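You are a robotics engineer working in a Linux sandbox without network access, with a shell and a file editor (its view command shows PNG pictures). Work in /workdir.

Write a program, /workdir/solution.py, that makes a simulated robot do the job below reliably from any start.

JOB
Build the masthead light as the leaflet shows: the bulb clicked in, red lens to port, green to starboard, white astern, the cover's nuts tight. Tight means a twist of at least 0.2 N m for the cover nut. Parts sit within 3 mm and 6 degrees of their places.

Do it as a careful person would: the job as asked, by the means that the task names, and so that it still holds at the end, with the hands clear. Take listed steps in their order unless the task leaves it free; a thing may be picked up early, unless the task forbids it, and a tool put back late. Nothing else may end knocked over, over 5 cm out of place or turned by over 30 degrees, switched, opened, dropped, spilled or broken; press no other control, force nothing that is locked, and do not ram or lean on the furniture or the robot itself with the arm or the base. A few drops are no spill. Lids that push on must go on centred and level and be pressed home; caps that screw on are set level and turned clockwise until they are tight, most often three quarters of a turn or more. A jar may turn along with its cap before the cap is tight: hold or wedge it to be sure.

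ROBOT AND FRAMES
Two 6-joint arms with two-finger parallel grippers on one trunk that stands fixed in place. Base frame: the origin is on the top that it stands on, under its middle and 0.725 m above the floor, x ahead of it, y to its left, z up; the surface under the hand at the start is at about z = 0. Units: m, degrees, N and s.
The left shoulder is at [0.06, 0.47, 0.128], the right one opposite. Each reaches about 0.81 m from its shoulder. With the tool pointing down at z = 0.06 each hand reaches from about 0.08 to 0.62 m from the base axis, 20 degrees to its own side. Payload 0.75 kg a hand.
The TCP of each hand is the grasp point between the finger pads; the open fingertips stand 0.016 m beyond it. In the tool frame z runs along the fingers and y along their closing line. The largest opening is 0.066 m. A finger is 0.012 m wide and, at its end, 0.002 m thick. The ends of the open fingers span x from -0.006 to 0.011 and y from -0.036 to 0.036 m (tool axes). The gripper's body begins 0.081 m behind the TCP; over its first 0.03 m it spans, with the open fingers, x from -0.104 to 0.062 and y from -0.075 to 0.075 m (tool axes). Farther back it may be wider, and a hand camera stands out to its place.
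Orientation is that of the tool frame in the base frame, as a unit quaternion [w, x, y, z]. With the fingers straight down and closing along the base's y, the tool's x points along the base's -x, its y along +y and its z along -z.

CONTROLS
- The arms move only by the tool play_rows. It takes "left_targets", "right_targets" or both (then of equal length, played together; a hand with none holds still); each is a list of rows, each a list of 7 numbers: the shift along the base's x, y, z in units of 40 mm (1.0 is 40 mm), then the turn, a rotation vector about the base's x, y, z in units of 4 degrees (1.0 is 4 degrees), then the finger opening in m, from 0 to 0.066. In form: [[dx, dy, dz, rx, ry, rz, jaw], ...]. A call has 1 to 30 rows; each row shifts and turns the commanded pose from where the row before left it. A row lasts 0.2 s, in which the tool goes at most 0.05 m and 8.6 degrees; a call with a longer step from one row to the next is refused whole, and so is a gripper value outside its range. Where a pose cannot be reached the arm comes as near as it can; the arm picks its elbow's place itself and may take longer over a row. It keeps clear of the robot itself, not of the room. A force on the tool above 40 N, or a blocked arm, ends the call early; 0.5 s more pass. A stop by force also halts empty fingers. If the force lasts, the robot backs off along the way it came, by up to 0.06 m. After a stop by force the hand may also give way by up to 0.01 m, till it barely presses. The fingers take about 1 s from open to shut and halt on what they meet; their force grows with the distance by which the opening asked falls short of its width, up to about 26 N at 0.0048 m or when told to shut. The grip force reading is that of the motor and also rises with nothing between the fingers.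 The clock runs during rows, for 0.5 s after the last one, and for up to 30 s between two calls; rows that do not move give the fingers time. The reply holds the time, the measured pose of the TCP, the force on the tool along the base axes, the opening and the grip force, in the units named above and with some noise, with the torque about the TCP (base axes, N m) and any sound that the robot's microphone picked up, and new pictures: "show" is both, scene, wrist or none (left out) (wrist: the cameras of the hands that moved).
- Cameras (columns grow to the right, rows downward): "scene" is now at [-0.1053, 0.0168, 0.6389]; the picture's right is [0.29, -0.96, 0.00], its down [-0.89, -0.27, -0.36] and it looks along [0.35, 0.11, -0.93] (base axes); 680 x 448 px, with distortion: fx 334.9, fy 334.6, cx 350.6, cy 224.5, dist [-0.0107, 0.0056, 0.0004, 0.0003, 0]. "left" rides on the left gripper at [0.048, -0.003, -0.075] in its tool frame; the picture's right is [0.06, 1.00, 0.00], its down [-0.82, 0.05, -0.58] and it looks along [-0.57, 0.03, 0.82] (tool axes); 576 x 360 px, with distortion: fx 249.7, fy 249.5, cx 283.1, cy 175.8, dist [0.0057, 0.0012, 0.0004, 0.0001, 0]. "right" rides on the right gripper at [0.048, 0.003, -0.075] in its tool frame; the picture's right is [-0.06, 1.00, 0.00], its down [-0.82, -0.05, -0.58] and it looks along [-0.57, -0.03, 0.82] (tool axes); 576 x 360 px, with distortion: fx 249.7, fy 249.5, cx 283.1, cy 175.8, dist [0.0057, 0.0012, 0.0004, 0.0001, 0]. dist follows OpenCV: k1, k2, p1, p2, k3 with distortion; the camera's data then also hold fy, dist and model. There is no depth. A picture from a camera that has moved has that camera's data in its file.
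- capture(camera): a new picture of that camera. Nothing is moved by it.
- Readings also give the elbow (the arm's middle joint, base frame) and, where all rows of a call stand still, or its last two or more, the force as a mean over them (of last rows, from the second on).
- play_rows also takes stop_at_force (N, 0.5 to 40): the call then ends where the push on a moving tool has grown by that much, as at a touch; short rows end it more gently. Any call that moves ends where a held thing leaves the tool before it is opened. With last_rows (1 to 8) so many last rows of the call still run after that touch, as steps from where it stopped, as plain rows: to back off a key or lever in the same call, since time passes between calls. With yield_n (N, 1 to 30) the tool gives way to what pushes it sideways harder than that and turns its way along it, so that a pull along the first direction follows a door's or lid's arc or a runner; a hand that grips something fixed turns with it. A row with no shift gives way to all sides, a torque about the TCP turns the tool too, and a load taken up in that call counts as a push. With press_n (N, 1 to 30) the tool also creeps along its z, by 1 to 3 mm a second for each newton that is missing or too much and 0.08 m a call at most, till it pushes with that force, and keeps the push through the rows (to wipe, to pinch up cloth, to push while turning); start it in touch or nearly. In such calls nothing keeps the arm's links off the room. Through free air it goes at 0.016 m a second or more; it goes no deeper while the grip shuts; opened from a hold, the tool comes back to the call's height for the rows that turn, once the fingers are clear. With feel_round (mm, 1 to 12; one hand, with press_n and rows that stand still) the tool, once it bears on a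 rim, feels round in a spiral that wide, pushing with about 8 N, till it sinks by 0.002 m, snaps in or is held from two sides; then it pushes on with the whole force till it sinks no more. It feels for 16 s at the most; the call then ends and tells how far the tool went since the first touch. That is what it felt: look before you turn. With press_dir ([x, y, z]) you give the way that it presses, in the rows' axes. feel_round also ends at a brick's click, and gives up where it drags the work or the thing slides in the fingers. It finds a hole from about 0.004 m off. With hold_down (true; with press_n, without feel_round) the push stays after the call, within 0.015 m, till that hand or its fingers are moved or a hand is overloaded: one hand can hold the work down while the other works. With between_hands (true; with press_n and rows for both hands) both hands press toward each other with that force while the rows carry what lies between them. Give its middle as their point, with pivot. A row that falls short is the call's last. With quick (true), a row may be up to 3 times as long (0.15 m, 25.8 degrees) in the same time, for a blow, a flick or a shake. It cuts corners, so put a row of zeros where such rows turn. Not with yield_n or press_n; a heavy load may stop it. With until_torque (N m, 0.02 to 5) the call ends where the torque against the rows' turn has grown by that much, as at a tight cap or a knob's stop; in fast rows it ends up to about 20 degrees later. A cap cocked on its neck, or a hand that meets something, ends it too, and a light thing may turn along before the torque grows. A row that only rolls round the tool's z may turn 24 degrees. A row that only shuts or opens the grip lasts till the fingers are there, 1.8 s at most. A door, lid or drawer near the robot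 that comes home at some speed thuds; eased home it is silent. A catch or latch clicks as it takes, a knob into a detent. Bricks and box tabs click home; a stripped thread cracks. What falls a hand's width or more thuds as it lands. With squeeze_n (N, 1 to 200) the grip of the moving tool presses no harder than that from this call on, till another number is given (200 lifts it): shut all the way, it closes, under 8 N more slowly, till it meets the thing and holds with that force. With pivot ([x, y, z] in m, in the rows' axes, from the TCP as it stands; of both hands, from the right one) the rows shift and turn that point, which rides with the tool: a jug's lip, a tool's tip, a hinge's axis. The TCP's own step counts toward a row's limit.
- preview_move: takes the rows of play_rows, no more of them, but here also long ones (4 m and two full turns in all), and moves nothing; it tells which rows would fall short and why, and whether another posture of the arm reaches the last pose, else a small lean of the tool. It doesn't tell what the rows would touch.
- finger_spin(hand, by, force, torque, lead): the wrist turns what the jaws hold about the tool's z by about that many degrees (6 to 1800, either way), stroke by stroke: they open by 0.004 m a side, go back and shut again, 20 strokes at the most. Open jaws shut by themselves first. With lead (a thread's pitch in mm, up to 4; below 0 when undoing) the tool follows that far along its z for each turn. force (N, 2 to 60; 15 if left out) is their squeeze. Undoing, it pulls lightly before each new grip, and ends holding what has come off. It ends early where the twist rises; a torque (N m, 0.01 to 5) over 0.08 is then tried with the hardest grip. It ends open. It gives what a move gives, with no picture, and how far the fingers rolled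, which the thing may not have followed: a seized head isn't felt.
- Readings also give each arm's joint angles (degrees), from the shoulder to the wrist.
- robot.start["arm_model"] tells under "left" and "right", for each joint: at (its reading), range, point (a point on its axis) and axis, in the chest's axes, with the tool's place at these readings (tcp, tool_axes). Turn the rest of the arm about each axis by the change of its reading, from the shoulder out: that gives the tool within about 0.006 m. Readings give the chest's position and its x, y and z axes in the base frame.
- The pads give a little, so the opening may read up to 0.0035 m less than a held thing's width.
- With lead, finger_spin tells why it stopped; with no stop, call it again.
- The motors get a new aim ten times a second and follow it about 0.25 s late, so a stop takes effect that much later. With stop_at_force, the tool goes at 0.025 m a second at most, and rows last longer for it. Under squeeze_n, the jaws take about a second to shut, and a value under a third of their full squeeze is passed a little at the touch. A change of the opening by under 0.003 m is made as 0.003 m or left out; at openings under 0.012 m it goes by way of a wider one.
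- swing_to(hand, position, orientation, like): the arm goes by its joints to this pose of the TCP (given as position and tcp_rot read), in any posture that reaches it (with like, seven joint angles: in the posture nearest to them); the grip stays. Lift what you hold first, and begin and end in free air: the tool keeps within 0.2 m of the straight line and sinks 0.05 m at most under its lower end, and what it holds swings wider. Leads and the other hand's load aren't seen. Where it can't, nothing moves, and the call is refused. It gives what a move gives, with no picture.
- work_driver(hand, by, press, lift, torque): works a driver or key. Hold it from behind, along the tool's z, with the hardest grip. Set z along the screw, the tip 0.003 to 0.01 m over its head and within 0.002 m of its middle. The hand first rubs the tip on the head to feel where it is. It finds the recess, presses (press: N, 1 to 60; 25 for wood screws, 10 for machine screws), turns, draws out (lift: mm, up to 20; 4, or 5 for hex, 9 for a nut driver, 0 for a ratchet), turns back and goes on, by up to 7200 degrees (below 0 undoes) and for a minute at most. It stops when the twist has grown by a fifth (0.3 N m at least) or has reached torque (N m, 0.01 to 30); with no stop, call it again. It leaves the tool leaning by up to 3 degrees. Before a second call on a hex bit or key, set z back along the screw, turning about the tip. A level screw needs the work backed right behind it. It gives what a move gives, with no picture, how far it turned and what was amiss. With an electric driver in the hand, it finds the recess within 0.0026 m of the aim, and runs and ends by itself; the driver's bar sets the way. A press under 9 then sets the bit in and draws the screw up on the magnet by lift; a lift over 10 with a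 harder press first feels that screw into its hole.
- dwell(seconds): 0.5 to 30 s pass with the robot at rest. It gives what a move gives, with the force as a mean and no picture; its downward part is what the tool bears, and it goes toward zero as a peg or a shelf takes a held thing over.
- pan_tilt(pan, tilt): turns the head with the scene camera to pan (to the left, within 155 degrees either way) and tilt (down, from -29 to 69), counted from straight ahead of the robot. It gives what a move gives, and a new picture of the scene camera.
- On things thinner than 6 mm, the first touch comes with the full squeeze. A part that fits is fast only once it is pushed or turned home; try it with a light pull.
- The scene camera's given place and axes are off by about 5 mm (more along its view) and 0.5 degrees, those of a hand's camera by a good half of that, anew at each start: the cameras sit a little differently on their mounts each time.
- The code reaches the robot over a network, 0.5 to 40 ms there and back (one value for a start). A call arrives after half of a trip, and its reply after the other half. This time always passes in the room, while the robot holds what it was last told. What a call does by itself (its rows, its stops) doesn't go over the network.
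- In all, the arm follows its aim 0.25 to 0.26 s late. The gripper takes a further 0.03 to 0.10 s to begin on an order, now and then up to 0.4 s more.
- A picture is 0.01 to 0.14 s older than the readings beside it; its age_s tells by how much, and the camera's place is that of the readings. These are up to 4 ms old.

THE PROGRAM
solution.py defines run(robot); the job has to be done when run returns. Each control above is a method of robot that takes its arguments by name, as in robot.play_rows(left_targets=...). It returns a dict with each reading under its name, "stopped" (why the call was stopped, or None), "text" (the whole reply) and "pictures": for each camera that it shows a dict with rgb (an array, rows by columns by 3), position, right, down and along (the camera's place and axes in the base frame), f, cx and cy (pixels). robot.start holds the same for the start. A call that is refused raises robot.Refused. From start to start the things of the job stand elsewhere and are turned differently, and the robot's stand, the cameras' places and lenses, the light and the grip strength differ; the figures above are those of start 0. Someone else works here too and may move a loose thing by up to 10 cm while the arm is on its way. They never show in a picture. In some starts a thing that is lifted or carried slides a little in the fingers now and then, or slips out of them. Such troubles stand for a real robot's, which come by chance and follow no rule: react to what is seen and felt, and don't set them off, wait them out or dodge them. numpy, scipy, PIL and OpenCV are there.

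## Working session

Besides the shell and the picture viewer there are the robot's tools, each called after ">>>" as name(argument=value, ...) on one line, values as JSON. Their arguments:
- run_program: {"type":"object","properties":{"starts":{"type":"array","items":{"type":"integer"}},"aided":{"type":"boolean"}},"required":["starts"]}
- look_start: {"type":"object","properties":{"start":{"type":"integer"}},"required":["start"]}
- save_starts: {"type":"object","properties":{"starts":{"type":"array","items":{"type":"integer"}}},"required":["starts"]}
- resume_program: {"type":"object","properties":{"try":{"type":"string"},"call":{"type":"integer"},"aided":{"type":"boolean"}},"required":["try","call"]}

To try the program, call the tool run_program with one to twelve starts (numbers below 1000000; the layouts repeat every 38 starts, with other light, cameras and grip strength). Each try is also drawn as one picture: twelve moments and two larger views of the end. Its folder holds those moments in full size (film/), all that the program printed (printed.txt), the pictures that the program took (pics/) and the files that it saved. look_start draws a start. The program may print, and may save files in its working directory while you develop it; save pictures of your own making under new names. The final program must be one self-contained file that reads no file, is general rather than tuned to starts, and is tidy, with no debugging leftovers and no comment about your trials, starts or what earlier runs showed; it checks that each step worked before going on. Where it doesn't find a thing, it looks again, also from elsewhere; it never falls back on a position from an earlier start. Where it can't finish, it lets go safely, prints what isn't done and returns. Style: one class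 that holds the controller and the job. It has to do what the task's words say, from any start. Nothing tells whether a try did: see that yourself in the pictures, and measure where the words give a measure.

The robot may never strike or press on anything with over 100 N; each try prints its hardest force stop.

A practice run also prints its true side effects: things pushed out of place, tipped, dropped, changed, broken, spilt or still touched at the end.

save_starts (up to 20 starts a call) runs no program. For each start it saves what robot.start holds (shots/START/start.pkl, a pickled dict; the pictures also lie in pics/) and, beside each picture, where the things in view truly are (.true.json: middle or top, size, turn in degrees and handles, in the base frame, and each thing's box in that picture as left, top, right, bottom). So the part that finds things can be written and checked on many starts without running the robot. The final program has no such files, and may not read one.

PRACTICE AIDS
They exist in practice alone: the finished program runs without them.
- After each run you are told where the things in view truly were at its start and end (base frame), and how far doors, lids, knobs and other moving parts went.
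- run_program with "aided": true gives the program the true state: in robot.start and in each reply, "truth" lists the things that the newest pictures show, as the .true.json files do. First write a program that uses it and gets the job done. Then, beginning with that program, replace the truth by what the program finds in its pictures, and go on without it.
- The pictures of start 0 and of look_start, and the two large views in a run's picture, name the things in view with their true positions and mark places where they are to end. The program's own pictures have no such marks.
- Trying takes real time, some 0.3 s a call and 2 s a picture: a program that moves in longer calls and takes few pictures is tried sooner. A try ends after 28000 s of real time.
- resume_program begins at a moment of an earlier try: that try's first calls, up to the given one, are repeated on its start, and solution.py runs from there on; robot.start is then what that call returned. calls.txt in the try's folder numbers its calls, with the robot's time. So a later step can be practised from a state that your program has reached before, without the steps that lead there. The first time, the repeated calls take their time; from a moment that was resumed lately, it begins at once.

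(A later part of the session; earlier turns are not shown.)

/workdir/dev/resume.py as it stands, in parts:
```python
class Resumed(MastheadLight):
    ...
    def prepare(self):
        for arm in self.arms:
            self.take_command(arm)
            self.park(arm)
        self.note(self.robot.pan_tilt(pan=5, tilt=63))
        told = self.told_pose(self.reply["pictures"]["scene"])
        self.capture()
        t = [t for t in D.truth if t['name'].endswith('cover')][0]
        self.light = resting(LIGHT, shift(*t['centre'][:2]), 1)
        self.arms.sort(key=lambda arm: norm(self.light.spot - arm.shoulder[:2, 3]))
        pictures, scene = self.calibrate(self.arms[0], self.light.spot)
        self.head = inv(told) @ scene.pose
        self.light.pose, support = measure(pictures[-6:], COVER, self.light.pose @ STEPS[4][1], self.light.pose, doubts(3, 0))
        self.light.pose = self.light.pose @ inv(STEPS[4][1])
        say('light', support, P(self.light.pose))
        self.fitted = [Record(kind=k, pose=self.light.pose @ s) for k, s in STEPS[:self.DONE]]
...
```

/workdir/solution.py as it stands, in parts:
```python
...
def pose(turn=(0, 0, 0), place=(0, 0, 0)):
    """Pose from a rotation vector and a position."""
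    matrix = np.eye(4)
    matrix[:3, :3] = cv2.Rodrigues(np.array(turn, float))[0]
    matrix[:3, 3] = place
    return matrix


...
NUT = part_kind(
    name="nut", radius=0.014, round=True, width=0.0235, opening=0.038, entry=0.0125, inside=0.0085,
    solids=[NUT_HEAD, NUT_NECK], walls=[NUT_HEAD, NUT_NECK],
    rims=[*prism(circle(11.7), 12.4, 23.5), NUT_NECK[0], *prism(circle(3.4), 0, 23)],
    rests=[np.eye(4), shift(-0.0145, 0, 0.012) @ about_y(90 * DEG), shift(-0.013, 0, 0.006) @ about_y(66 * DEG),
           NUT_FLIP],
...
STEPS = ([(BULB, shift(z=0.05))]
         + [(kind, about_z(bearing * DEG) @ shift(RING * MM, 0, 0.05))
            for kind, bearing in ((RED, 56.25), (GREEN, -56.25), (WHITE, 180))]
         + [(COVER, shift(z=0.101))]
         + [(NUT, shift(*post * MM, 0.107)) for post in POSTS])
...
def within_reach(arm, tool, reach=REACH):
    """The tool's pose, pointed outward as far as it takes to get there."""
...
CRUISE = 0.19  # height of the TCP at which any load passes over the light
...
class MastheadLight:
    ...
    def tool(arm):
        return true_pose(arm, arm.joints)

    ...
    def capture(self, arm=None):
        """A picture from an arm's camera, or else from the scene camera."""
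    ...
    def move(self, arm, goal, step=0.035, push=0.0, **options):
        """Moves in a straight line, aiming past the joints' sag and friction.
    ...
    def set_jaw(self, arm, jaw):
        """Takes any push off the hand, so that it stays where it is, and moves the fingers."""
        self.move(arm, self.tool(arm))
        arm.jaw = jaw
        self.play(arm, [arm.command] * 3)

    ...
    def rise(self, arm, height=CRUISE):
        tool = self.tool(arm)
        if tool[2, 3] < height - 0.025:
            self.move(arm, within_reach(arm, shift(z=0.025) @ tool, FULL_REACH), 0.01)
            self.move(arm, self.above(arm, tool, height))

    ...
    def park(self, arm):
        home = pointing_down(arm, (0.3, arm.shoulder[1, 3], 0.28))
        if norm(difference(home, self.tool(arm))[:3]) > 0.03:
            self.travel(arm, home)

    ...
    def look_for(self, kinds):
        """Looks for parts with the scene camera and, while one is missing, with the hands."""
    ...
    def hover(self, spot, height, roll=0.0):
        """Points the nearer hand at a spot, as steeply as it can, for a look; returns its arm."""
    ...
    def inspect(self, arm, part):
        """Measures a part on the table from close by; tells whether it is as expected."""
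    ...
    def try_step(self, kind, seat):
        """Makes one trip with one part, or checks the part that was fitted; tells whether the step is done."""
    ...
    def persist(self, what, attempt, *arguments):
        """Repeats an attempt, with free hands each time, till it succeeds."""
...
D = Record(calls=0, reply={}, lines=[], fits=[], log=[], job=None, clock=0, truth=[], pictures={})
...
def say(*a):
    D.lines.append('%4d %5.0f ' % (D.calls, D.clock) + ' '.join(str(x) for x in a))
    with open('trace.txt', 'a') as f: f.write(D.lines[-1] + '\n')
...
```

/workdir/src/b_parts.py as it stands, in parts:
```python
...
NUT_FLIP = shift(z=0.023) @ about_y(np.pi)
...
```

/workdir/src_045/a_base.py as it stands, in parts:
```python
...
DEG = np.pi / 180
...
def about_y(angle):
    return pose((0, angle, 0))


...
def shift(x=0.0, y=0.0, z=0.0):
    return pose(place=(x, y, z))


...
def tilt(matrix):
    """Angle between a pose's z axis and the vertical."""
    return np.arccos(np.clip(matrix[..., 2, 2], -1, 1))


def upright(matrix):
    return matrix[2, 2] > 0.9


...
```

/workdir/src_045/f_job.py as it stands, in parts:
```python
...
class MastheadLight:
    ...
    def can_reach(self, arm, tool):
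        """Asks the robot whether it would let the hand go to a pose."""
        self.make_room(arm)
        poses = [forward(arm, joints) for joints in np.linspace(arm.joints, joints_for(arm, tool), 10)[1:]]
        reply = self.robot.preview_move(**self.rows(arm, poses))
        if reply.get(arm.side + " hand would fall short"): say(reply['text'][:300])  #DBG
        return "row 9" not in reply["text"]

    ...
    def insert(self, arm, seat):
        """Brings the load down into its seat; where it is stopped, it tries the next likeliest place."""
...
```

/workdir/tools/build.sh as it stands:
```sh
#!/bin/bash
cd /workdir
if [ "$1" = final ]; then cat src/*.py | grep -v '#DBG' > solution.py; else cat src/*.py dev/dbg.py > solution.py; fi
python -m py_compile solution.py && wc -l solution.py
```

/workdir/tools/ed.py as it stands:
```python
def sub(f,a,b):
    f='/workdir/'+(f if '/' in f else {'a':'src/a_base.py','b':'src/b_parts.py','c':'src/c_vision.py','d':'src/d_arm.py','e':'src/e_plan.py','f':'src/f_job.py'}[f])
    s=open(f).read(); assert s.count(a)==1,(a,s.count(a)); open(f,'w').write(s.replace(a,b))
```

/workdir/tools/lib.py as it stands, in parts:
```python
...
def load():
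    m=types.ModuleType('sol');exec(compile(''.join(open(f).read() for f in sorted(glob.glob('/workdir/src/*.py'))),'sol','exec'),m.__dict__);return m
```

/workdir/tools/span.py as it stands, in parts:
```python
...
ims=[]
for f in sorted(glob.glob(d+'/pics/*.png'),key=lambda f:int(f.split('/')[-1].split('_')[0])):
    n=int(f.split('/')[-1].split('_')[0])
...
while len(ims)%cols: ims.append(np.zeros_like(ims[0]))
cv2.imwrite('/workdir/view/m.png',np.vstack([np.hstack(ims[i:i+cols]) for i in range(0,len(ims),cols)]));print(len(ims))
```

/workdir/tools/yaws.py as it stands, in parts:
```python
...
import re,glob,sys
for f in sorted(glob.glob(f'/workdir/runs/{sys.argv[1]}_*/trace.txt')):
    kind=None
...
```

```bash
cd /workdir; cat runs/0[3-4][0-5]*/trace.txt runs/03[6-9]*/trace.txt 2>/dev/null | grep "fall short" | sed 's/^ *[0-9]* *[0-9]* //; s/short by.*degrees//' | sort | uniq -c | sort -rn | head -20; grep -c "fall short" runs/04[0-4]*/trace.txt | grep -v ":0"; grep -l "hand's way" runs/0[3-4]*/printed.txt
```

```text
     93 left hand would fall short: row 9 (row 9: the arm would meet the robot's body;  about the base axes)
      1 right hand would fall short: row 8, 9 (row 8: the arm would meet the other arm;  about the base axes)
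      1 left hand would fall short: row 8, 9 (row 8: the arm would meet the other arm; ; another posture of the arm reaches the last pose)
runs/042_start151/trace.txt:1
runs/043_start159/trace.txt:8
runs/044_start164/trace.txt:24
runs/032_start6/printed.txt
runs/042_start157/printed.txt
runs/046_start173/printed.txt
```

```bash
cd /workdir; python - <<'E'
import sys;sys.path.insert(0,'tools')
from ed import sub
sub('e','0.06 * (post < 0.051)','0.06 * (post < 0.056)')
sub('e','''        rests = [rest for rest in kind.rests[:2] if rest is not part.rest and not upright(part.rest)] + [part.rest]
''','''        rests = kind.rests[:1 + round(tilt(part.pose) / (90 * DEG))]
''')
sub('b','''    rests=[np.eye(4), shift(-0.0145, 0, 0.012) @ about_y(90 * DEG), shift(-0.013, 0, 0.006) @ about_y(66 * DEG),
           NUT_FLIP],''','''    rests=[np.eye(4), shift(-0.0145, 0, 0.012) @ about_y(90 * DEG), NUT_FLIP,
           shift(-0.013, 0, 0.006) @ about_y(66 * DEG)],''')
sub('b','poses in which it can lie on the table, upright first','poses in which it can lie on the table: upright, on its side, upside down, others')
sub('f','''            if np.isinf(leg.cost) or self.can_reach(leg.arm, part.pose @ leg.grasp):
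                break
            leg.arm.barred.append(part.pose @ leg.grasp)
        return leg
''','''            if np.isinf(leg.cost) or self.can_reach(leg.arm, part.pose @ leg.grasp):
                return leg
            leg.arm.barred.append(part.pose @ leg.grasp)
        leg.cost = np.inf
        return leg
''')
E
diff -r src_045 src; grep -n "MISHAP\|leg nut\|down after" runs/035_start112/trace.txt | cut -c1-200; python - <<'E'
import pickle
L=pickle.load(open('/workdir/runs/035_start112/dbg.pkl','rb'))['log']
i=[i for i,e in enumerate(L) if 'left the tool' in (e[2].get('stopped') or '')][0]
for j in range(i,i+30): print(j+1,L[j][0],L[j][1].get('camera',''),L[j][2].get('left_position'))
E
```

```text
diff -r src_045/b_parts.py src/b_parts.py
11c11
< #   rests    poses in which it can lie on the table, upright first
---
> #   rests    poses in which it can lie on the table: upright, on its side, upside down, others
94,95c94,95
<     rests=[np.eye(4), shift(-0.0145, 0, 0.012) @ about_y(90 * DEG), shift(-0.013, 0, 0.006) @ about_y(66 * DEG),
<            NUT_FLIP],
---
>     rests=[np.eye(4), shift(-0.0145, 0, 0.012) @ about_y(90 * DEG), NUT_FLIP,
>            shift(-0.013, 0, 0.006) @ about_y(66 * DEG)],
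99c99
<             + grasps(around(18), (-45, -20, 0, 20, 45), 2.8, NUT_FLIP)))
---
>             + grasps(around(18), (-45, -30, 0, 30, 45), 2.8, NUT_FLIP)))
diff -r src_045/e_plan.py src/e_plan.py
111,112c111,112
<         stops = [shift(*spot) @ about_z(yaw) @ rest for spot in spots for yaw in around(12)
<                  for rest in kind.rests[:1 if upright(part.pose) else 2]]
---
>         rests = kind.rests[:1 + round(tilt(part.pose) / (90 * DEG))]
>         stops = [shift(*spot) @ about_z(yaw) @ rest for spot in spots for yaw in around(12) for rest in rests]
diff -r src_045/f_job.py src/f_job.py
337c337
<                 break
---
>                 return leg
338a339
>         leg.cost = np.inf
222: 477   770 leg nut right cost 2.01 grasp (142.0 -130.0 23.0 y-100.0 t180.0) stop (160.0 -60.0 0.0 y0.0 t0.0)
239: 513   816 leg nut left cost 0.01 grasp (162.0 -58.0 23.0 y100.0 t180.0) stop None
266: 624   988   down after 5 -94.61250321589179
270: 641  1012 leg nut right cost 3.05 grasp (446.0 -50.0 23.0 y160.0 t180.0) stop (140.0 20.0 0.0 y120.0 t0.0)
288: 682  1067 leg nut left cost 0.01 grasp (142.0 18.0 23.0 y100.0 t180.0) stop None
316: 786  1232   down after 5 -94.65833477066609
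320: 802  1256 leg nut right cost 4.00 grasp (501.2 3.6 23.9 y-100.0 t150.0) stop (140.0 20.0 0.0 y0.0 t0.0)
338: 841  1308 leg nut left cost 0.01 grasp (142.0 24.0 23.0 y100.0 t180.0) stop None
347: 857  1332 MISHAP stopped in row 6 (left hand): the held thing left the tool; the commanded pose is now the measured one [('cover nut', [0.101, 0.059, 0.012], 103.0, 180)]
352: 878  1367 leg nut left cost 0.08 grasp (100.0 58.0 23.0 y-160.0 t180.0) stop None
354: 884  1376 leg nut left cost 7.68 grasp (106.9 57.2 18.4 y-0.0 t135.0) stop (167.4 192.7 12.0 y30.0 t90.0)
372: 928  1462 leg nut left cost 0.01 grasp (178.0 196.0 23.0 y120.0 t180.0) stop None
374: 933  1471 leg nut left cost 3.76 grasp (187.7 204.2 17.8 y29.5 t130.0) stop (180.0 200.0 0.0 y120.0 t0.0)
391: 969  1552 leg nut left cost 0.01 grasp (180.0 198.0 23.0 y120.0 t180.0) stop None
418:1070  1708   down after 5 -102.15068667355574
857 play_rows  [0.1384, 0.0213, 0.1881]
858 play_rows  [0.1382, 0.0211, 0.1895]
859 play_rows  [0.1382, 0.0212, 0.1896]
860 swing_to  [0.1383, 0.021, 0.1883]
861 play_rows  [0.1381, 0.0219, 0.188]
862 play_rows  [0.1607, 0.0212, 0.186]
863 play_rows  [0.3608, 0.0907, 0.16]
864 swing_to  [0.3612, 0.0909, 0.16]
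865 capture left None
866 play_rows  [0.361, 0.0894, 0.1719]
867 swing_to  [0.3609, 0.0893, 0.1719]
868 capture left None
869 play_rows  [0.3611, 0.0903, 0.1693]
870 swing_to  [0.361, 0.0905, 0.1694]
871 capture left None
872 play_rows  [0.3613, 0.0905, 0.1719]
873 swing_to  [0.362, 0.0896, 0.1718]
874 capture left None
875 play_rows  [0.3042, 0.4686, 0.279]
876 swing_to  [0.3041, 0.4686, 0.2791]
877 capture scene None
878 preview_move  None
879 play_rows  [0.1582, 0.059, 0.1899]
880 play_rows  [0.0979, 0.0589, 0.1905]
881 swing_to  [0.098, 0.0584, 0.1905]
882 play_rows  [0.0985, 0.0591, 0.0918]
883 capture left None
884 preview_move  None
885 play_rows  [0.0983, 0.0605, 0.1145]
886 play_rows  [0.0977, 0.0577, 0.1867]
```

```bash
cd /workdir; cat > dev/redrop.py <<'E'

MAX_MISHAPS = 25
class Redrop(Resumed):
    """Practises the recovery: lets the last nut fall again and again."""
    def fit_part(self, arm, seat):
        self.got = True
    def step(self):
        self.got = False
        self.try_step(*STEPS[-1])
        return self.got
    def run(self):
        self.prepare()
        rng = np.random.default_rng(int(self.light.pose[0, 3] * 1e7))
        self.look_for([NUT])
        part = self.loose[-1]
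        with suppress(RuntimeError):
            self.inspect(self.hover(part.spot, CRUISE), part)
        if part.rest is NUT_FLIP:
            arm = self.arms[0]
            arm.barred += [part.pose @ g for g in NUT.grasps if abs(tilt(part.pose @ g) / DEG - 135) < 3] * 3
        for n in range(9):
            self.persist('get', self.step)
            arm = self.arms[0]
            say('GOT', n)
            self.rise(arm, rng.uniform(0.12, 0.19))
            self.move(arm, within_reach(arm, self.tool(arm) @ about_y(rng.uniform(-20, 20) * DEG)))
            self.set_jaw(arm, 0.04); arm.load = None
            self.park(arm); self.capture()
            say('DROPPED', [(t['centre'], t['tilt']) for t in D.truth if 'nut' in t['name'] and t['centre'][2] < 0.1])
MastheadLight = Redrop
E
tools/build.sh; cat dev/resume.py dev/redrop.py >> solution.py; python -m py_compile solution.py
```

```text
1532 solution.py
```

>>> resume_program(try="035_start112", call=876, aided=true)

```text
start 112: the program ran to its end; ended at 2067 s after 395 calls; force stops 0; side effects: none; picture: runs/048_start112/film.png
truly, at the start (base frame, m): red lens middle [0.21, 0.027, 0.025], turned -104.0 degrees; green lens middle [0.219, 0.096, 0.025], turned 129.0 degrees; white lens middle [0.362, 0.262, 0.025], turned -48.0 degrees; light cover middle [0.425, -0.191, 0.01], turned 38.0 degrees; led bulb middle [0.396, 0.176, 0.01], turned 0.0 degrees; cover nut middle [0.447, -0.053, 0.012], turned 114.0 degrees; cover nut middle [0.505, 0.006, 0.012], turned 37.0 degrees; cover nut middle [0.141, -0.131, 0.012], turned -102.0 degrees; bulb block middle [0.428, 0.37, 0.007], turned -90.0 degrees; leaflet middle [0.64, 0.123, 0.133], turned -92.0 degrees
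truly, at the end (base frame, m): white lens middle [0.347, 0.049, 0.075], turned 180.0 degrees; light cover middle [0.378, 0.05, 0.11], turned -89.0 degrees; cover nut middle [0.362, 0.011, 0.118], turned 164.0 degrees; cover nut middle [0.158, 0.192, 0.012], turned -45.0 degrees; cover nut middle [0.42, 0.05, 0.118], turned -160.0 degrees; liner cup middle [0.298, -0.47, 0.033], turned -90.0 degrees; catch pot middle [0.378, -0.63, 0.043], turned -90.0 degrees; bulb block middle [0.428, 0.37, 0.007], turned -90.0 degrees; leaflet middle [0.645, -0.67, 0.133], turned -90.0 degrees
RuntimeError('stopped in row 4 (left hand): the held thing left the tool; the commanded pose is now
```

```bash
cd /workdir; tools/build.sh final; grep "MISHAP\|leg nut\|GOT\|DROPPED\|light\|Error" runs/048_start112/trace.txt | cut -c1-170
```

```text
1459 solution.py
  47  1419 light 0.7382589508797299 (378.7 51.4 -0.6 y1.1 t0.0)
  60  1457 leg nut left cost 0.08 grasp (100.0 58.0 23.0 y-160.0 t180.0) stop None
  71  1479 leg nut right cost 7.76 grasp (108.2 57.8 18.4 y180.0 t135.0) stop (172.7 187.4 12.0 y60.0 t90.0)
 147  1585 leg nut left cost 0.01 grasp (180.0 198.0 23.0 y120.0 t180.0) stop None
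 152  1593 leg nut left cost 3.88 grasp (184.6 210.3 17.8 y60.6 t130.0) stop (180.0 200.0 0.0 y120.0 t0.0)
 191  1685 leg nut left cost 0.01 grasp (180.0 198.0 23.0 y120.0 t180.0) stop None
 204  1705 GOT 0
 212  1716 DROPPED [([0.168, 0.22, 0.011], 65)]
 227  1756 leg nut left cost 3.95 grasp (159.6 225.7 18.9 y150.0 t140.0) stop (180.0 200.0 0.0 y90.0 t0.0)
 232  1762 leg nut left cost 3.22 grasp (165.1 223.9 21.2 y133.2 t164.0) stop (180.0 200.0 0.0 y90.0 t0.0)
 269  1840 leg nut left cost 0.01 grasp (180.0 200.0 23.0 y120.0 t180.0) stop None
 281  1858 GOT 1
 291  1871 DROPPED [([0.109, 0.23, 0.012], 180)]
 293  1871 leg nut left cost 0.01 grasp (108.0 228.0 23.0 y100.0 t180.0) stop None
 298  1880 leg nut left cost 7.65 grasp (115.8 228.6 18.4 y180.0 t135.0) stop (192.6 207.2 12.0 y-150.0 t90.0)
 337  1938 leg nut left cost 3.23 grasp (183.6 206.2 21.2 y96.0 t164.0) stop (180.0 200.0 0.0 y90.0 t0.0)
 342  1948 leg nut left cost 3.73 grasp (174.7 194.2 18.9 y-150.0 t140.0) stop (162.0 188.0 0.0 y120.0 t0.0)
 379  2043 leg nut left cost 0.01 grasp (162.0 190.0 23.0 y120.0 t180.0) stop None
 394  2065 GOT 2
    raise RuntimeError(self.reply["stopped"])
RuntimeError: stopped in row 4 (left hand): the held thing left the tool; the commanded pose is now the measured one
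```

```bash
cd /workdir; python - <<'E'
import sys;sys.path.insert(0,'tools')
from ed import sub
sub('dev/redrop.py','''            arm = self.arms[0]
            arm.barred += [part''','''          for arm in self.arms:
            arm.barred += [part''')
sub('dev/redrop.py','''            self.rise(arm, rng.uniform(0.12, 0.19))
            self.move(arm, within_reach(arm, self.tool(arm) @ about_y(rng.uniform(-20, 20) * DEG)))
''','''            with suppress(RuntimeError):
                self.rise(arm, rng.uniform(0.12, 0.19))
                self.move(arm, within_reach(arm, self.tool(arm) @ about_y(rng.uniform(-20, 20) * DEG)))
''')
E
tools/build.sh; cat dev/resume.py dev/redrop.py >> solution.py; python -m py_compile solution.py
```

```text
1532 solution.py
```

>>> resume_program(try="035_start112", call=876, aided=true)

```text
start 112: the program ran to its end; ended at 3556 s after 1216 calls; force stops 0; side effects: none; picture: runs/049_start112/film.png
truly, at the start (base frame, m): red lens middle [0.21, 0.027, 0.025], turned -104.0 degrees; green lens middle [0.219, 0.096, 0.025], turned 129.0 degrees; white lens middle [0.362, 0.262, 0.025], turned -48.0 degrees; light cover middle [0.425, -0.191, 0.01], turned 38.0 degrees; led bulb middle [0.396, 0.176, 0.01], turned 0.0 degrees; cover nut middle [0.447, -0.053, 0.012], turned 114.0 degrees; cover nut middle [0.505, 0.006, 0.012], turned 37.0 degrees; cover nut middle [0.141, -0.131, 0.012], turned -102.0 degrees; bulb block middle [0.428, 0.37, 0.007], turned -90.0 degrees; leaflet middle [0.64, 0.123, 0.133], turned -92.0 degrees
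truly, at the end (base frame, m): white lens middle [0.347, 0.049, 0.075], turned 180.0 degrees; light cover middle [0.378, 0.05, 0.11], turned -89.0 degrees; cover nut middle [0.362, 0.011, 0.118], turned 164.0 degrees; cover nut middle [0.134, 0.161, 0.012], turned -15.0 degrees; cover nut middle [0.42, 0.05, 0.118], turned -160.0 degrees; liner cup middle [0.298, -0.47, 0.033], turned -90.0 degrees; bulb block middle [0.428, 0.37, 0.007], turned -90.0 degrees; catch pot middle [0.378, -0.63, 0.043], turned -90.0 degrees; leaflet middle [0.645, -0.67, 0.133], turned -90.0 degrees
Trying to get: stopped in row 1 (left hand): the held thing left the tool; the commanded pose is now the measured one.
Trying to get: stopped in row 1 (left hand): the held thing left the tool; the commanded pose is now the measured one.
```

```bash
cd /workdir; tools/build.sh final; grep "MISHAP\|leg nut\|GOT\|DROPPED\|light\|Error" runs/049_start112/trace.txt | cut -c1-170
```

```text
1459 solution.py
  47  1420 light 0.7438924353344449 (378.1 51.3 -0.9 y1.1 t0.0)
  60  1460 leg nut left cost 0.08 grasp (100.0 58.0 23.0 y-160.0 t180.0) stop None
  66  1470 leg nut left cost 9.79 grasp (101.4 57.1 18.8 y-160.0 t180.0) stop (180.0 200.0 23.0 y90.0 t180.0)
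 105  1522 leg nut left cost 0.01 grasp (178.0 198.0 23.0 y120.0 t180.0) stop None
 110  1532 leg nut left cost 7.63 grasp (187.4 198.6 18.4 y180.0 t135.0) stop (192.6 207.2 12.0 y-150.0 t90.0)
 149  1592 leg nut left cost 3.24 grasp (183.7 206.2 21.2 y94.0 t164.0) stop (180.0 200.0 0.0 y90.0 t0.0)
 154  1602 leg nut left cost 3.73 grasp (173.8 192.8 17.8 y-150.6 t130.0) stop (164.0 184.0 0.0 y120.0 t0.0)
 161  1625 leg nut left cost 3.77 grasp (181.8 196.5 18.9 y29.8 t140.0) stop (158.0 178.0 0.0 y120.0 t0.0)
 169  1650 leg nut left cost 3.87 grasp (175.5 196.5 18.9 y167.8 t140.0) stop (164.0 184.0 0.0 y90.0 t0.0)
 261  1810 leg nut left cost 0.01 grasp (162.0 182.0 23.0 y100.0 t180.0) stop None
 266  1816 leg nut left cost 3.80 grasp (147.4 181.7 17.8 y178.5 t130.0) stop (180.0 200.0 0.0 y120.0 t0.0)
 302  1894 leg nut left cost 0.01 grasp (180.0 200.0 23.0 y120.0 t180.0) stop None
 315  1913 GOT 0
 325  1926 DROPPED [([0.2, 0.177, 0.012], 90)]
 327  1926 leg nut left cost 3.30 grasp (205.4 177.9 21.2 y70.0 t164.0) stop (180.0 200.0 0.0 y90.0 t0.0)
 336  1959 leg nut right cost 4.92 grasp (207.9 168.4 17.8 y-47.4 t130.0) stop (160.0 -60.0 0.0 y-90.0 t0.0)
 372  2028 leg nut left cost 0.01 grasp (160.0 -62.0 23.0 y100.0 t180.0) stop None
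 389  2053 GOT 1
 399  2068 DROPPED [([0.161, -0.09, 0.012], 90)]
 401  2068 leg nut right cost 3.27 grasp (169.6 -90.6 20.7 y-166.0 t154.0) stop (180.0 200.0 0.0 y90.0 t0.0)
 406  2077 leg nut right cost 5.95 grasp (161.1 -93.0 21.0 y-117.1 t180.0) stop (127.4 27.2 12.0 y-30.0 t90.0)
 446  2163 leg nut left cost 3.27 grasp (149.5 16.1 18.6 y-14.0 t134.0) stop (360.0 320.0 0.0 y150.0 t0.0)
 453  2179 leg nut left cost 3.48 grasp (142.9 14.0 21.2 y-124.1 t164.0) stop (180.0 200.0 0.0 y90.0 t0.0)
 463  2208 leg nut left cost 3.70 grasp (145.1 13.0 18.9 y-29.3 t140.0) stop (180.0 200.0 0.0 y90.0 t0.0)
 473  2240 leg nut left cost 5.90 grasp (143.3 15.5 21.0 y153.4 t180.0) stop (160.0 -74.5 12.0 y90.0 t90.0)
 512  2306 leg nut right cost 3.28 grasp (163.0 -63.7 20.7 y-80.0 t154.0) stop (160.0 -60.0 0.0 y-90.0 t0.0)
 521  2337 leg nut left cost 5.82 grasp (161.3 -57.4 21.0 y90.3 t180.0) stop (352.8 332.6 12.0 y-60.0 t90.0)
 534  2375 MISHAP stopped in row 1 (left hand): the held thing left the tool; the commanded pose is now the measured one [('cover nut', [0.166, -0.041, 0.011], 77.0, 65)]
 544  2387 leg nut left cost 0.01 grasp (158.0 -38.0 23.0 y100.0 t180.0) stop None
 553  2413 leg nut right cost 3.30 grasp (169.6 -48.7 20.7 y-70.2 t154.0) stop (160.0 -60.0 0.0 y-90.0 t0.0)
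 592  2475 leg nut left cost 0.01 grasp (162.0 -62.0 23.0 y100.0 t180.0) stop None
 604  2493 GOT 2
 612  2506 DROPPED [([0.159, -0.062, 0.012], 0)]
 614  2506 leg nut left cost 0.01 grasp (160.0 -60.0 23.0 y100.0 t180.0) stop None
 634  2532 GOT 3
 644  2546 DROPPED [([0.162, -0.073, 0.012], 0)]
 646  2546 leg nut left cost 0.01 grasp (164.0 -72.0 23.0 y100.0 t180.0) stop None
 663  2570 GOT 4
 673  2584 DROPPED [([0.149, -0.062, 0.011], 65)]
 697  2641 leg nut left cost 0.01 grasp (158.0 -60.0 23.0 y100.0 t180.0) stop None
 702  2649 leg nut left cost 3.47 grasp (145.1 -60.1 21.2 y165.9 t164.0) stop (180.0 200.0 0.0 y90.0 t0.0)
 742  2721 leg nut left cost 0.01 grasp (182.0 200.0 23.0 y120.0 t180.0) stop None
 758  2742 GOT 5
 768  2755 DROPPED [([0.141, 0.199, 0.012], 90)]
 770  2755 leg nut left cost 3.30 grasp (147.0 203.4 18.6 y-154.0 t134.0) stop (360.0 320.0 0.0 y-30.0 t0.0)
 775  2765 leg nut left cost 3.62 grasp (152.4 194.6 17.8 y-32.9 t130.0) stop (180.0 200.0 0.0 y120.0 t0.0)
 783  2797 leg nut left cost 3.94 grasp (134.1 203.3 18.9 y147.4 t140.0) stop (180.0 200.0 0.0 y90.0 t0.0)
 791  2827 leg nut left cost 3.62 grasp (140.9 197.2 17.8 y-36.3 t130.0) stop (180.0 200.0 0.0 y120.0 t0.0)
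 831  2897 leg nut left cost 0.01 grasp (180.0 198.0 23.0 y120.0 t180.0) stop None
 836  2904 leg nut left cost 7.63 grasp (188.1 199.6 18.4 y180.0 t135.0) stop (192.6 207.2 12.0 y-150.0 t90.0)
 882  2969 leg nut left cost 3.24 grasp (185.7 206.2 21.2 y94.0 t164.0) stop (180.0 200.0 0.0 y90.0 t0.0)
 887  2979 leg nut left cost 3.73 grasp (174.9 192.9 17.8 y-150.6 t130.0) stop (164.0 186.0 0.0 y120.0 t0.0)
 926  3059 leg nut left cost 0.01 grasp (164.0 186.0 23.0 y120.0 t180.0) stop None
 941  3079 GOT 6
 951  3092 DROPPED [([0.161, 0.127, 0.012], 180)]
 953  3092 leg nut left cost 0.01 grasp (160.0 126.0 23.0 y100.0 t180.0) stop None
 958  3100 leg nut left cost 7.66 grasp (167.3 126.1 18.4 y-0.0 t135.0) stop (167.4 192.7 12.0 y30.0 t90.0)
 995  3160 leg nut right cost 3.61 grasp (183.4 187.4 17.8 y-94.0 t130.0) stop (160.0 -60.0 0.0 y-90.0 t0.0)
1004  3190 leg nut left cost 5.91 grasp (182.5 194.7 21.0 y126.0 t180.0) stop (160.0 -74.5 12.0 y90.0 t90.0)
1009  3195 leg nut left cost 3.75 grasp (189.5 199.9 17.8 y27.6 t130.0) stop (180.0 200.0 0.0 y120.0 t0.0)
1025  3242 MISHAP stopped in row 1 (left hand): the held thing left the tool; the commanded pose is now the measured one [('cover nut', [0.17, 0.198, 0.011], -102.0, 65)]
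1036  3258 leg nut left cost 0.01 grasp (160.0 196.0 23.0 y120.0 t180.0) stop None
1041  3266 leg nut left cost 3.32 grasp (174.0 201.4 21.2 y45.1 t164.0) stop (180.0 200.0 0.0 y90.0 t0.0)
1078  3337 leg nut left cost 0.01 grasp (182.0 200.0 23.0 y120.0 t180.0) stop None
1092  3356 GOT 7
1102  3370 DROPPED [([0.205, 0.156, 0.012], 180)]
1104  3370 leg nut left cost 0.01 grasp (202.0 156.0 23.0 y120.0 t180.0) stop None
1109  3378 leg nut left cost 7.84 grasp (211.6 155.7 18.4 y180.0 t135.0) stop (192.6 207.2 12.0 y-150.0 t90.0)
1149  3436 leg nut left cost 3.23 grasp (183.6 206.2 21.2 y96.0 t164.0) stop (180.0 200.0 0.0 y90.0 t0.0)
1154  3446 leg nut left cost 3.73 grasp (172.7 194.5 17.8 y-150.6 t130.0) stop (162.0 188.0 0.0 y120.0 t0.0)
1191  3523 leg nut left cost 0.01 grasp (164.0 188.0 23.0 y120.0 t180.0) stop None
1206  3543 GOT 8
1216  3556 DROPPED [([0.134, 0.161, 0.012], 90)]
```

```bash
cd /workdir; tools/build.sh final; awk 'length>120' solution.py; grep -c "DBG\|say(" solution.py; cp solution.py final_050.py; cp -r src src_050
```

```text
1459 solution.py
0
```

>>> run_program(starts=[178,179,180,181,182,183,184,185])

```text
start 178: the program ran to its end; ended at 1328 s after 952 calls; force stops 0; side effects: none; picture: runs/050_start178/film.png
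truly, at the start (base frame, m): red lens middle [0.437, 0.309, 0.025], turned 135.0 degrees; green lens middle [0.283, 0.377, 0.025], turned 93.0 degrees; white lens middle [0.213, 0.191, 0.025], turned -147.0 degrees; light cover middle [0.345, -0.199, 0.01], turned 2.0 degrees; led bulb middle [0.337, 0.223, 0.022], turned -139.0 degrees; cover nut middle [0.402, -0.068, 0.012], turned -147.0 degrees; cover nut middle [0.264, -0.059, 0.012], turned 97.0 degrees; cover nut middle [0.174, -0.004, 0.012], turned -46.0 degrees; bulb block middle [0.378, 0.42, 0.007], turned -90.0 degrees; liner cup middle [0.248, -0.42, 0.033], turned -90.0 degrees; catch pot middle [0.328, -0.58, 0.043], turned -90.0 degrees; leaflet middle [0.595, -0.62, 0.133], turned -90.0 degrees; rim seal middle [0.248, -0.78, 0.007], turned -90.0 degrees
truly, at the end (base frame, m): white lens middle [0.297, 0.1, 0.075], turned 180.0 degrees; light cover middle [0.328, 0.099, 0.11], turned -90.0 degrees; cover nut middle [0.312, 0.139, 0.118], turned 164.0 degrees; cover nut middle [0.312, 0.061, 0.118], turned -6.0 degrees; cover nut middle [0.371, 0.1, 0.118], turned -112.0 degrees; liner cup middle [0.248, -0.42, 0.033], turned -90.0 degrees; catch pot middle [0.328, -0.58, 0.043], turned -90.0 degrees; bulb block middle [0.378, 0.42, 0.007], turned -90.0 degrees; leaflet middle [0.595, -0.62, 0.133], turned -90.0 degrees; rim seal middle [0.248, -0.78, 0.007], turned -90.0 degrees; pot lid middle [0.413, -0.78, 0.017], turned -90.0 degrees
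The masthead light is built.

start 179: the program ran to its end; ended at 1412 s after 1011 calls; force stops 0; side effects: none; picture: runs/050_start179/film.png
truly, at the start (base frame, m): red lens middle [0.356, 0.285, 0.025], turned -157.0 degrees; green lens middle [0.42, 0.331, 0.025], turned 160.0 degrees; white lens middle [0.361, 0.221, 0.025], turned 89.0 degrees; light cover middle [0.383, -0.217, 0.01], turned 109.0 degrees; led bulb middle [0.47, 0.297, 0.022], turned -5.0 degrees; cover nut middle [0.443, -0.035, 0.012], turned 128.0 degrees; cover nut middle [0.117, -0.15, 0.012], turned 126.0 degrees; cover nut middle [0.373, -0.035, 0.012], turned 33.0 degrees; liner cup middle [0.298, -0.42, 0.033], turned -90.0 degrees; catch pot middle [0.378, -0.58, 0.043], turned -90.0 degrees; bulb block middle [0.428, 0.42, 0.007], turned -90.0 degrees; leaflet middle [0.643, 0.158, 0.133], turned -88.0 degrees; leaflet middle [0.645, -0.62, 0.133], turned -90.0 degrees; rim seal middle [0.298, -0.78, 0.007], turned -90.0 degrees
truly, at the end (base frame, m): white lens middle [0.347, 0.1, 0.075], turned -180.0 degrees; light cover middle [0.379, 0.1, 0.11], turned -90.0 degrees; cover nut middle [0.362, 0.139, 0.118], turned 15.0 degrees; cover nut middle [0.421, 0.1, 0.118], turned 55.0 degrees; cover nut middle [0.362, 0.061, 0.118], turned -62.0 degrees; liner cup middle [0.298, -0.42, 0.033], turned -90.0 degrees; catch pot middle [0.378, -0.58, 0.043], turned -90.0 degrees; bulb block middle [0.428, 0.42, 0.007], turned -90.0 degrees; rim seal middle [0.298, -0.78, 0.007], turned -90.0 degrees; leaflet middle [0.645, -0.62, 0.133], turned -90.0 degrees; pot lid middle [0.463, -0.78, 0.017], turned -90.0 degrees
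The masthead light is built.

start 180: the program ran to its end; ended at 1535 s after 1076 calls; force stops 0; side effects: none; picture: runs/050_start180/film.png
truly, at the start (base frame, m): red lens middle [0.233, 0.345, 0.025], turned 49.0 degrees; green lens middle [0.435, 0.251, 0.025], turned 0.0 degrees; white lens middle [0.235, 0.243, 0.025], turned -152.0 degrees; light cover middle [0.288, -0.131, 0.01], turned 170.0 degrees; led bulb middle [0.439, 0.081, 0.022], turned -137.0 degrees; cover nut middle [0.389, -0.119, 0.012], turned -68.0 degrees; cover nut middle [0.196, 0.083, 0.012], turned -102.0 degrees; cover nut middle [0.236, -0.028, 0.012], turned -160.0 degrees; bulb block middle [0.378, 0.37, 0.007], turned -90.0 degrees; liner cup middle [0.248, -0.47, 0.033], turned -90.0 degrees; catch pot middle [0.328, -0.63, 0.043], turned -90.0 degrees; leaflet middle [0.601, 0.138, 0.133], turned -90.0 degrees; leaflet middle [0.595, -0.67, 0.133], turned -90.0 degrees
truly, at the end (base frame, m): white lens middle [0.295, 0.049, 0.075], turned 180.0 degrees; light cover middle [0.327, 0.05, 0.11], turned -90.0 degrees; cover nut middle [0.312, 0.011, 0.118], turned -124.0 degrees; cover nut middle [0.37, 0.05, 0.118], turned 160.0 degrees; cover nut middle [0.312, 0.089, 0.118], turned 177.0 degrees; liner cup middle [0.248, -0.47, 0.033], turned -90.0 degrees; bulb block middle [0.378, 0.37, 0.007], turned -90.0 degrees; catch pot middle [0.328, -0.63, 0.043], turned -90.0 degrees; leaflet middle [0.595, -0.67, 0.133], turned -90.0 degrees
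Trying to fit the cover: the cover is not where it was seen.
The masthead light is built.

start 181: the program ran to its end; ended at 1385 s after 989 calls; force stops 0; side effects: none; picture: runs/050_start181/film.png
truly, at the start (base frame, m): red lens middle [0.1, 0.248, 0.025], turned -2.0 degrees; green lens middle [0.375, 0.201, 0.025], turned -126.0 degrees; white lens middle [0.237, 0.297, 0.025], turned 101.0 degrees; light cover middle [0.145, 0.084, 0.01], turned -145.0 degrees; led bulb middle [0.473, 0.441, 0.022], turned 52.0 degrees; cover nut middle [0.291, -0.219, 0.012], turned 18.0 degrees; cover nut middle [0.185, -0.202, 0.012], turned -164.0 degrees; cover nut middle [0.34, -0.169, 0.012], turned -135.0 degrees; liner cup middle [0.248, -0.47, 0.033], turned -90.0 degrees; catch pot middle [0.328, -0.63, 0.043], turned -90.0 degrees; bulb block middle [0.378, 0.37, 0.007], turned -90.0 degrees; leaflet middle [0.595, -0.67, 0.133], turned -90.0 degrees
truly, at the end (base frame, m): white lens middle [0.297, 0.05, 0.075], turned -180.0 degrees; light cover middle [0.328, 0.05, 0.11], turned -90.0 degrees; cover nut middle [0.312, 0.011, 0.118], turned -39.0 degrees; cover nut middle [0.37, 0.05, 0.118], turned 121.0 degrees; cover nut middle [0.312, 0.089, 0.118], turned 177.0 degrees; liner cup middle [0.248, -0.47, 0.033], turned -90.0 degrees; bulb block middle [0.378, 0.37, 0.007], turned -90.0 degrees; catch pot middle [0.328, -0.63, 0.043], turned -90.0 degrees; leaflet middle [0.595, -0.67, 0.133], turned -90.0 degrees
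Trying to fit the cover: the cover is not where it was seen.
The masthead light is built.

start 182: the program ran to its end; ended at 1395 s after 966 calls; force stops 0; side effects: none; picture: runs/050_start182/film.png
truly, at the start (base frame, m): red lens middle [0.238, 0.258, 0.025], turned -75.0 degrees; green lens middle [0.401, 0.203, 0.025], turned 32.0 degrees; white lens middle [0.438, -0.094, 0.025], turned -14.0 degrees; light cover middle [0.376, -0.244, 0.01], turned 83.0 degrees; led bulb middle [0.328, 0.166, 0.022], turned 36.0 degrees; cover nut middle [0.236, -0.105, 0.012], turned -44.0 degrees; cover nut middle [0.172, 0.121, 0.012], turned -171.0 degrees; cover nut middle [0.18, -0.031, 0.012], turned 166.0 degrees; bulb block middle [0.378, 0.37, 0.007], turned -90.0 degrees; liner cup middle [0.248, -0.47, 0.033], turned -90.0 degrees; catch pot middle [0.328, -0.63, 0.043], turned -90.0 degrees; leaflet middle [0.589, 0.131, 0.133], turned -91.0 degrees; leaflet middle [0.595, -0.67, 0.133], turned -90.0 degrees
truly, at the end (base frame, m): white lens middle [0.296, 0.049, 0.075], turned -180.0 degrees; light cover middle [0.328, 0.049, 0.11], turned -90.0 degrees; cover nut middle [0.312, 0.089, 0.118], turned -119.0 degrees; cover nut middle [0.312, 0.011, 0.118], turned 104.0 degrees; cover nut middle [0.371, 0.05, 0.118], turned 96.0 degrees; liner cup middle [0.248, -0.47, 0.033], turned -90.0 degrees; bulb block middle [0.378, 0.37, 0.007], turned -90.0 degrees; catch pot middle [0.328, -0.63, 0.043], turned -90.0 degrees; leaflet middle [0.595, -0.67, 0.133], turned -90.0 degrees
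The masthead light is built.

start 183: the program ran to its end; ended at 1331 s after 943 calls; force stops 0; side effects: none; picture: runs/050_start183/film.png
truly, at the start (base frame, m): red lens middle [0.252, 0.431, 0.025], turned -39.0 degrees; green lens middle [0.385, 0.45, 0.025], turned -5.0 degrees; white lens middle [0.332, 0.283, 0.025], turned -79.0 degrees; light cover middle [0.317, -0.155, 0.01], turned 79.0 degrees; led bulb middle [0.147, 0.045, 0.022], turned 145.0 degrees; cover nut middle [0.294, 0.219, 0.012], turned 38.0 degrees; cover nut middle [0.363, 0.219, 0.012], turned -121.0 degrees; cover nut middle [0.215, -0.179, 0.012], turned 31.0 degrees; liner cup middle [0.248, -0.47, 0.033], turned -90.0 degrees; catch pot middle [0.328, -0.63, 0.043], turned -90.0 degrees; bulb block middle [0.378, 0.37, 0.007], turned -90.0 degrees; leaflet middle [0.595, -0.67, 0.133], turned -90.0 degrees
truly, at the end (base frame, m): white lens middle [0.297, 0.05, 0.075], turned -180.0 degrees; light cover middle [0.329, 0.049, 0.11], turned -90.0 degrees; cover nut middle [0.312, 0.011, 0.118], turned -82.0 degrees; cover nut middle [0.371, 0.05, 0.118], turned 124.0 degrees; cover nut middle [0.312, 0.089, 0.118], turned -19.0 degrees; liner cup middle [0.248, -0.47, 0.033], turned -90.0 degrees; bulb block middle [0.378, 0.37, 0.007], turned -90.0 degrees; catch pot middle [0.328, -0.63, 0.043], turned -90.0 degrees; leaflet middle [0.595, -0.67, 0.133], turned -90.0 degrees
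Trying to fit the nut: the nut is not where it was seen.
The masthead light is built.

start 184: the program ran to its end; ended at 1438 s after 1016 calls; force stops 0; side effects: none; picture: runs/050_start184/film.png
truly, at the start (base frame, m): red lens middle [0.202, 0.274, 0.025], turned -145.0 degrees; green lens middle [0.524, 0.476, 0.025], turned 158.0 degrees; white lens middle [0.091, 0.101, 0.025], turned -62.0 degrees; light cover middle [0.381, -0.104, 0.01], turned -96.0 degrees; led bulb middle [0.455, 0.506, 0.022], turned -102.0 degrees; cover nut middle [0.224, -0.087, 0.012], turned -85.0 degrees; cover nut middle [0.266, -0.045, 0.012], turned 2.0 degrees; cover nut middle [0.261, -0.175, 0.012], turned -103.0 degrees; bulb block middle [0.378, 0.42, 0.007], turned -90.0 degrees; liner cup middle [0.248, -0.42, 0.033], turned -90.0 degrees; catch pot middle [0.328, -0.58, 0.043], turned -90.0 degrees; leaflet middle [0.595, -0.62, 0.133], turned -90.0 degrees; leaflet middle [0.596, 0.146, 0.133], turned -90.0 degrees; rim seal middle [0.248, -0.78, 0.007], turned -90.0 degrees
truly, at the end (base frame, m): white lens middle [0.296, 0.099, 0.075], turned -179.0 degrees; light cover middle [0.329, 0.1, 0.11], turned -90.0 degrees; cover nut middle [0.312, 0.061, 0.118], turned 178.0 degrees; cover nut middle [0.37, 0.1, 0.118], turned -30.0 degrees; cover nut middle [0.312, 0.139, 0.118], turned 145.0 degrees; liner cup middle [0.248, -0.42, 0.033], turned -90.0 degrees; catch pot middle [0.328, -0.58, 0.043], turned -90.0 degrees; bulb block middle [0.378, 0.42, 0.007], turned -90.0 degrees; leaflet middle [0.595, -0.62, 0.133], turned -90.0 degrees; rim seal middle [0.248, -0.78, 0.007], turned -90.0 degrees; pot lid middle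 [0.413, -0.78, 0.017], turned -90.0 degrees
The masthead light is built.

start 185: the program ran to its end; ended at 2097 s after 1467 calls; force stops 0; side effects: none; picture: runs/050_start185/film.png
truly, at the start (base frame, m): red lens middle [0.208, 0.095, 0.025], turned -84.0 degrees; green lens middle [0.252, 0.431, 0.025], turned 145.0 degrees; white lens middle [0.408, 0.189, 0.025], turned 30.0 degrees; light cover middle [0.39, -0.276, 0.01], turned 141.0 degrees; led bulb middle [0.449, 0.321, 0.022], turned -9.0 degrees; cover nut middle [0.131, 0.03, 0.012], turned 3.0 degrees; cover nut middle [0.269, 0.196, 0.012], turned -142.0 degrees; cover nut middle [0.434, -0.041, 0.012], turned 89.0 degrees; liner cup middle [0.248, -0.47, 0.033], turned -90.0 degrees; catch pot middle [0.328, -0.63, 0.043], turned -90.0 degrees; bulb block middle [0.378, 0.37, 0.007], turned -90.0 degrees; leaflet middle [0.595, -0.67, 0.133], turned -90.0 degrees; leaflet middle [0.586, 0.076, 0.133], turned -93.0 degrees
truly, at the end (base frame, m): white lens middle [0.297, 0.05, 0.075], turned 180.0 degrees; light cover middle [0.328, 0.05, 0.11], turned -89.0 degrees; cover nut middle [0.37, 0.05, 0.118], turned -76.0 degrees; cover nut middle [0.312, 0.011, 0.118], turned -75.0 degrees; cover nut middle [0.312, 0.089, 0.118], turned 125.0 degrees; liner cup middle [0.248, -0.47, 0.033], turned -90.0 degrees; bulb block middle [0.378, 0.37, 0.007], turned -90.0 degrees; catch pot middle [0.328, -0.63, 0.043], turned -90.0 degrees; leaflet middle [0.595, -0.67, 0.133], turned -90.0 degrees
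Trying to fit the nut: the nut is not where it was seen.
The masthead light is built.
```

```bash
cd /workdir; cat > tools/verify.py <<'E'
"""verify.py NNN: for each try, the hand's look at the light before the cover goes on, and the end"""
import sys,glob,json,cv2,numpy as np
cols=[]
for d in sorted(glob.glob(f'/workdir/runs/{sys.argv[1]}_*')):
    fs=sorted(glob.glob(d+'/pics/*.png'),key=lambda f:int(f.split('/')[-1].split('_')[0]))
    J=lambda f:json.load(open(f[:-4]+'.json'))
    looks=[a for a,b in zip(fs[18:],fs[19:]) if 'scene' in b and 'scene' not in a and 0.22<J(a)['position'][2]<0.26]
    im=cv2.imread(looks[3])[20:300,148:428];im=(255*(im/255)**.7).astype(np.uint8)
    im=cv2.resize(im,(380,380),interpolation=cv2.INTER_CUBIC)
    cv2.putText(im,d.split('start')[1],(4,20),0,.7,(0,255,255),2);cols.append(im)
while len(cols)%4: cols.append(0*cols[0])
cv2.imwrite('/workdir/view/m.png',np.vstack([np.hstack(cols[i:i+4]) for i in range(0,len(cols),4)]))
E
python tools/verify.py 050; ls runs/050_start185 runs/050_start185/film
```

```text
runs/050_start185:
calls.txt
film
film.png
pics
printed.txt
solution.py

runs/050_start185/film:
00_0s.png
01_77s.png
02_133s.png
03_251s.png
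04_456s.png
05_600s.png
06_779s.png
07_943s.png
08_1230s.png
09_1685s.png
10_1870s.png
11_2097s.png
```

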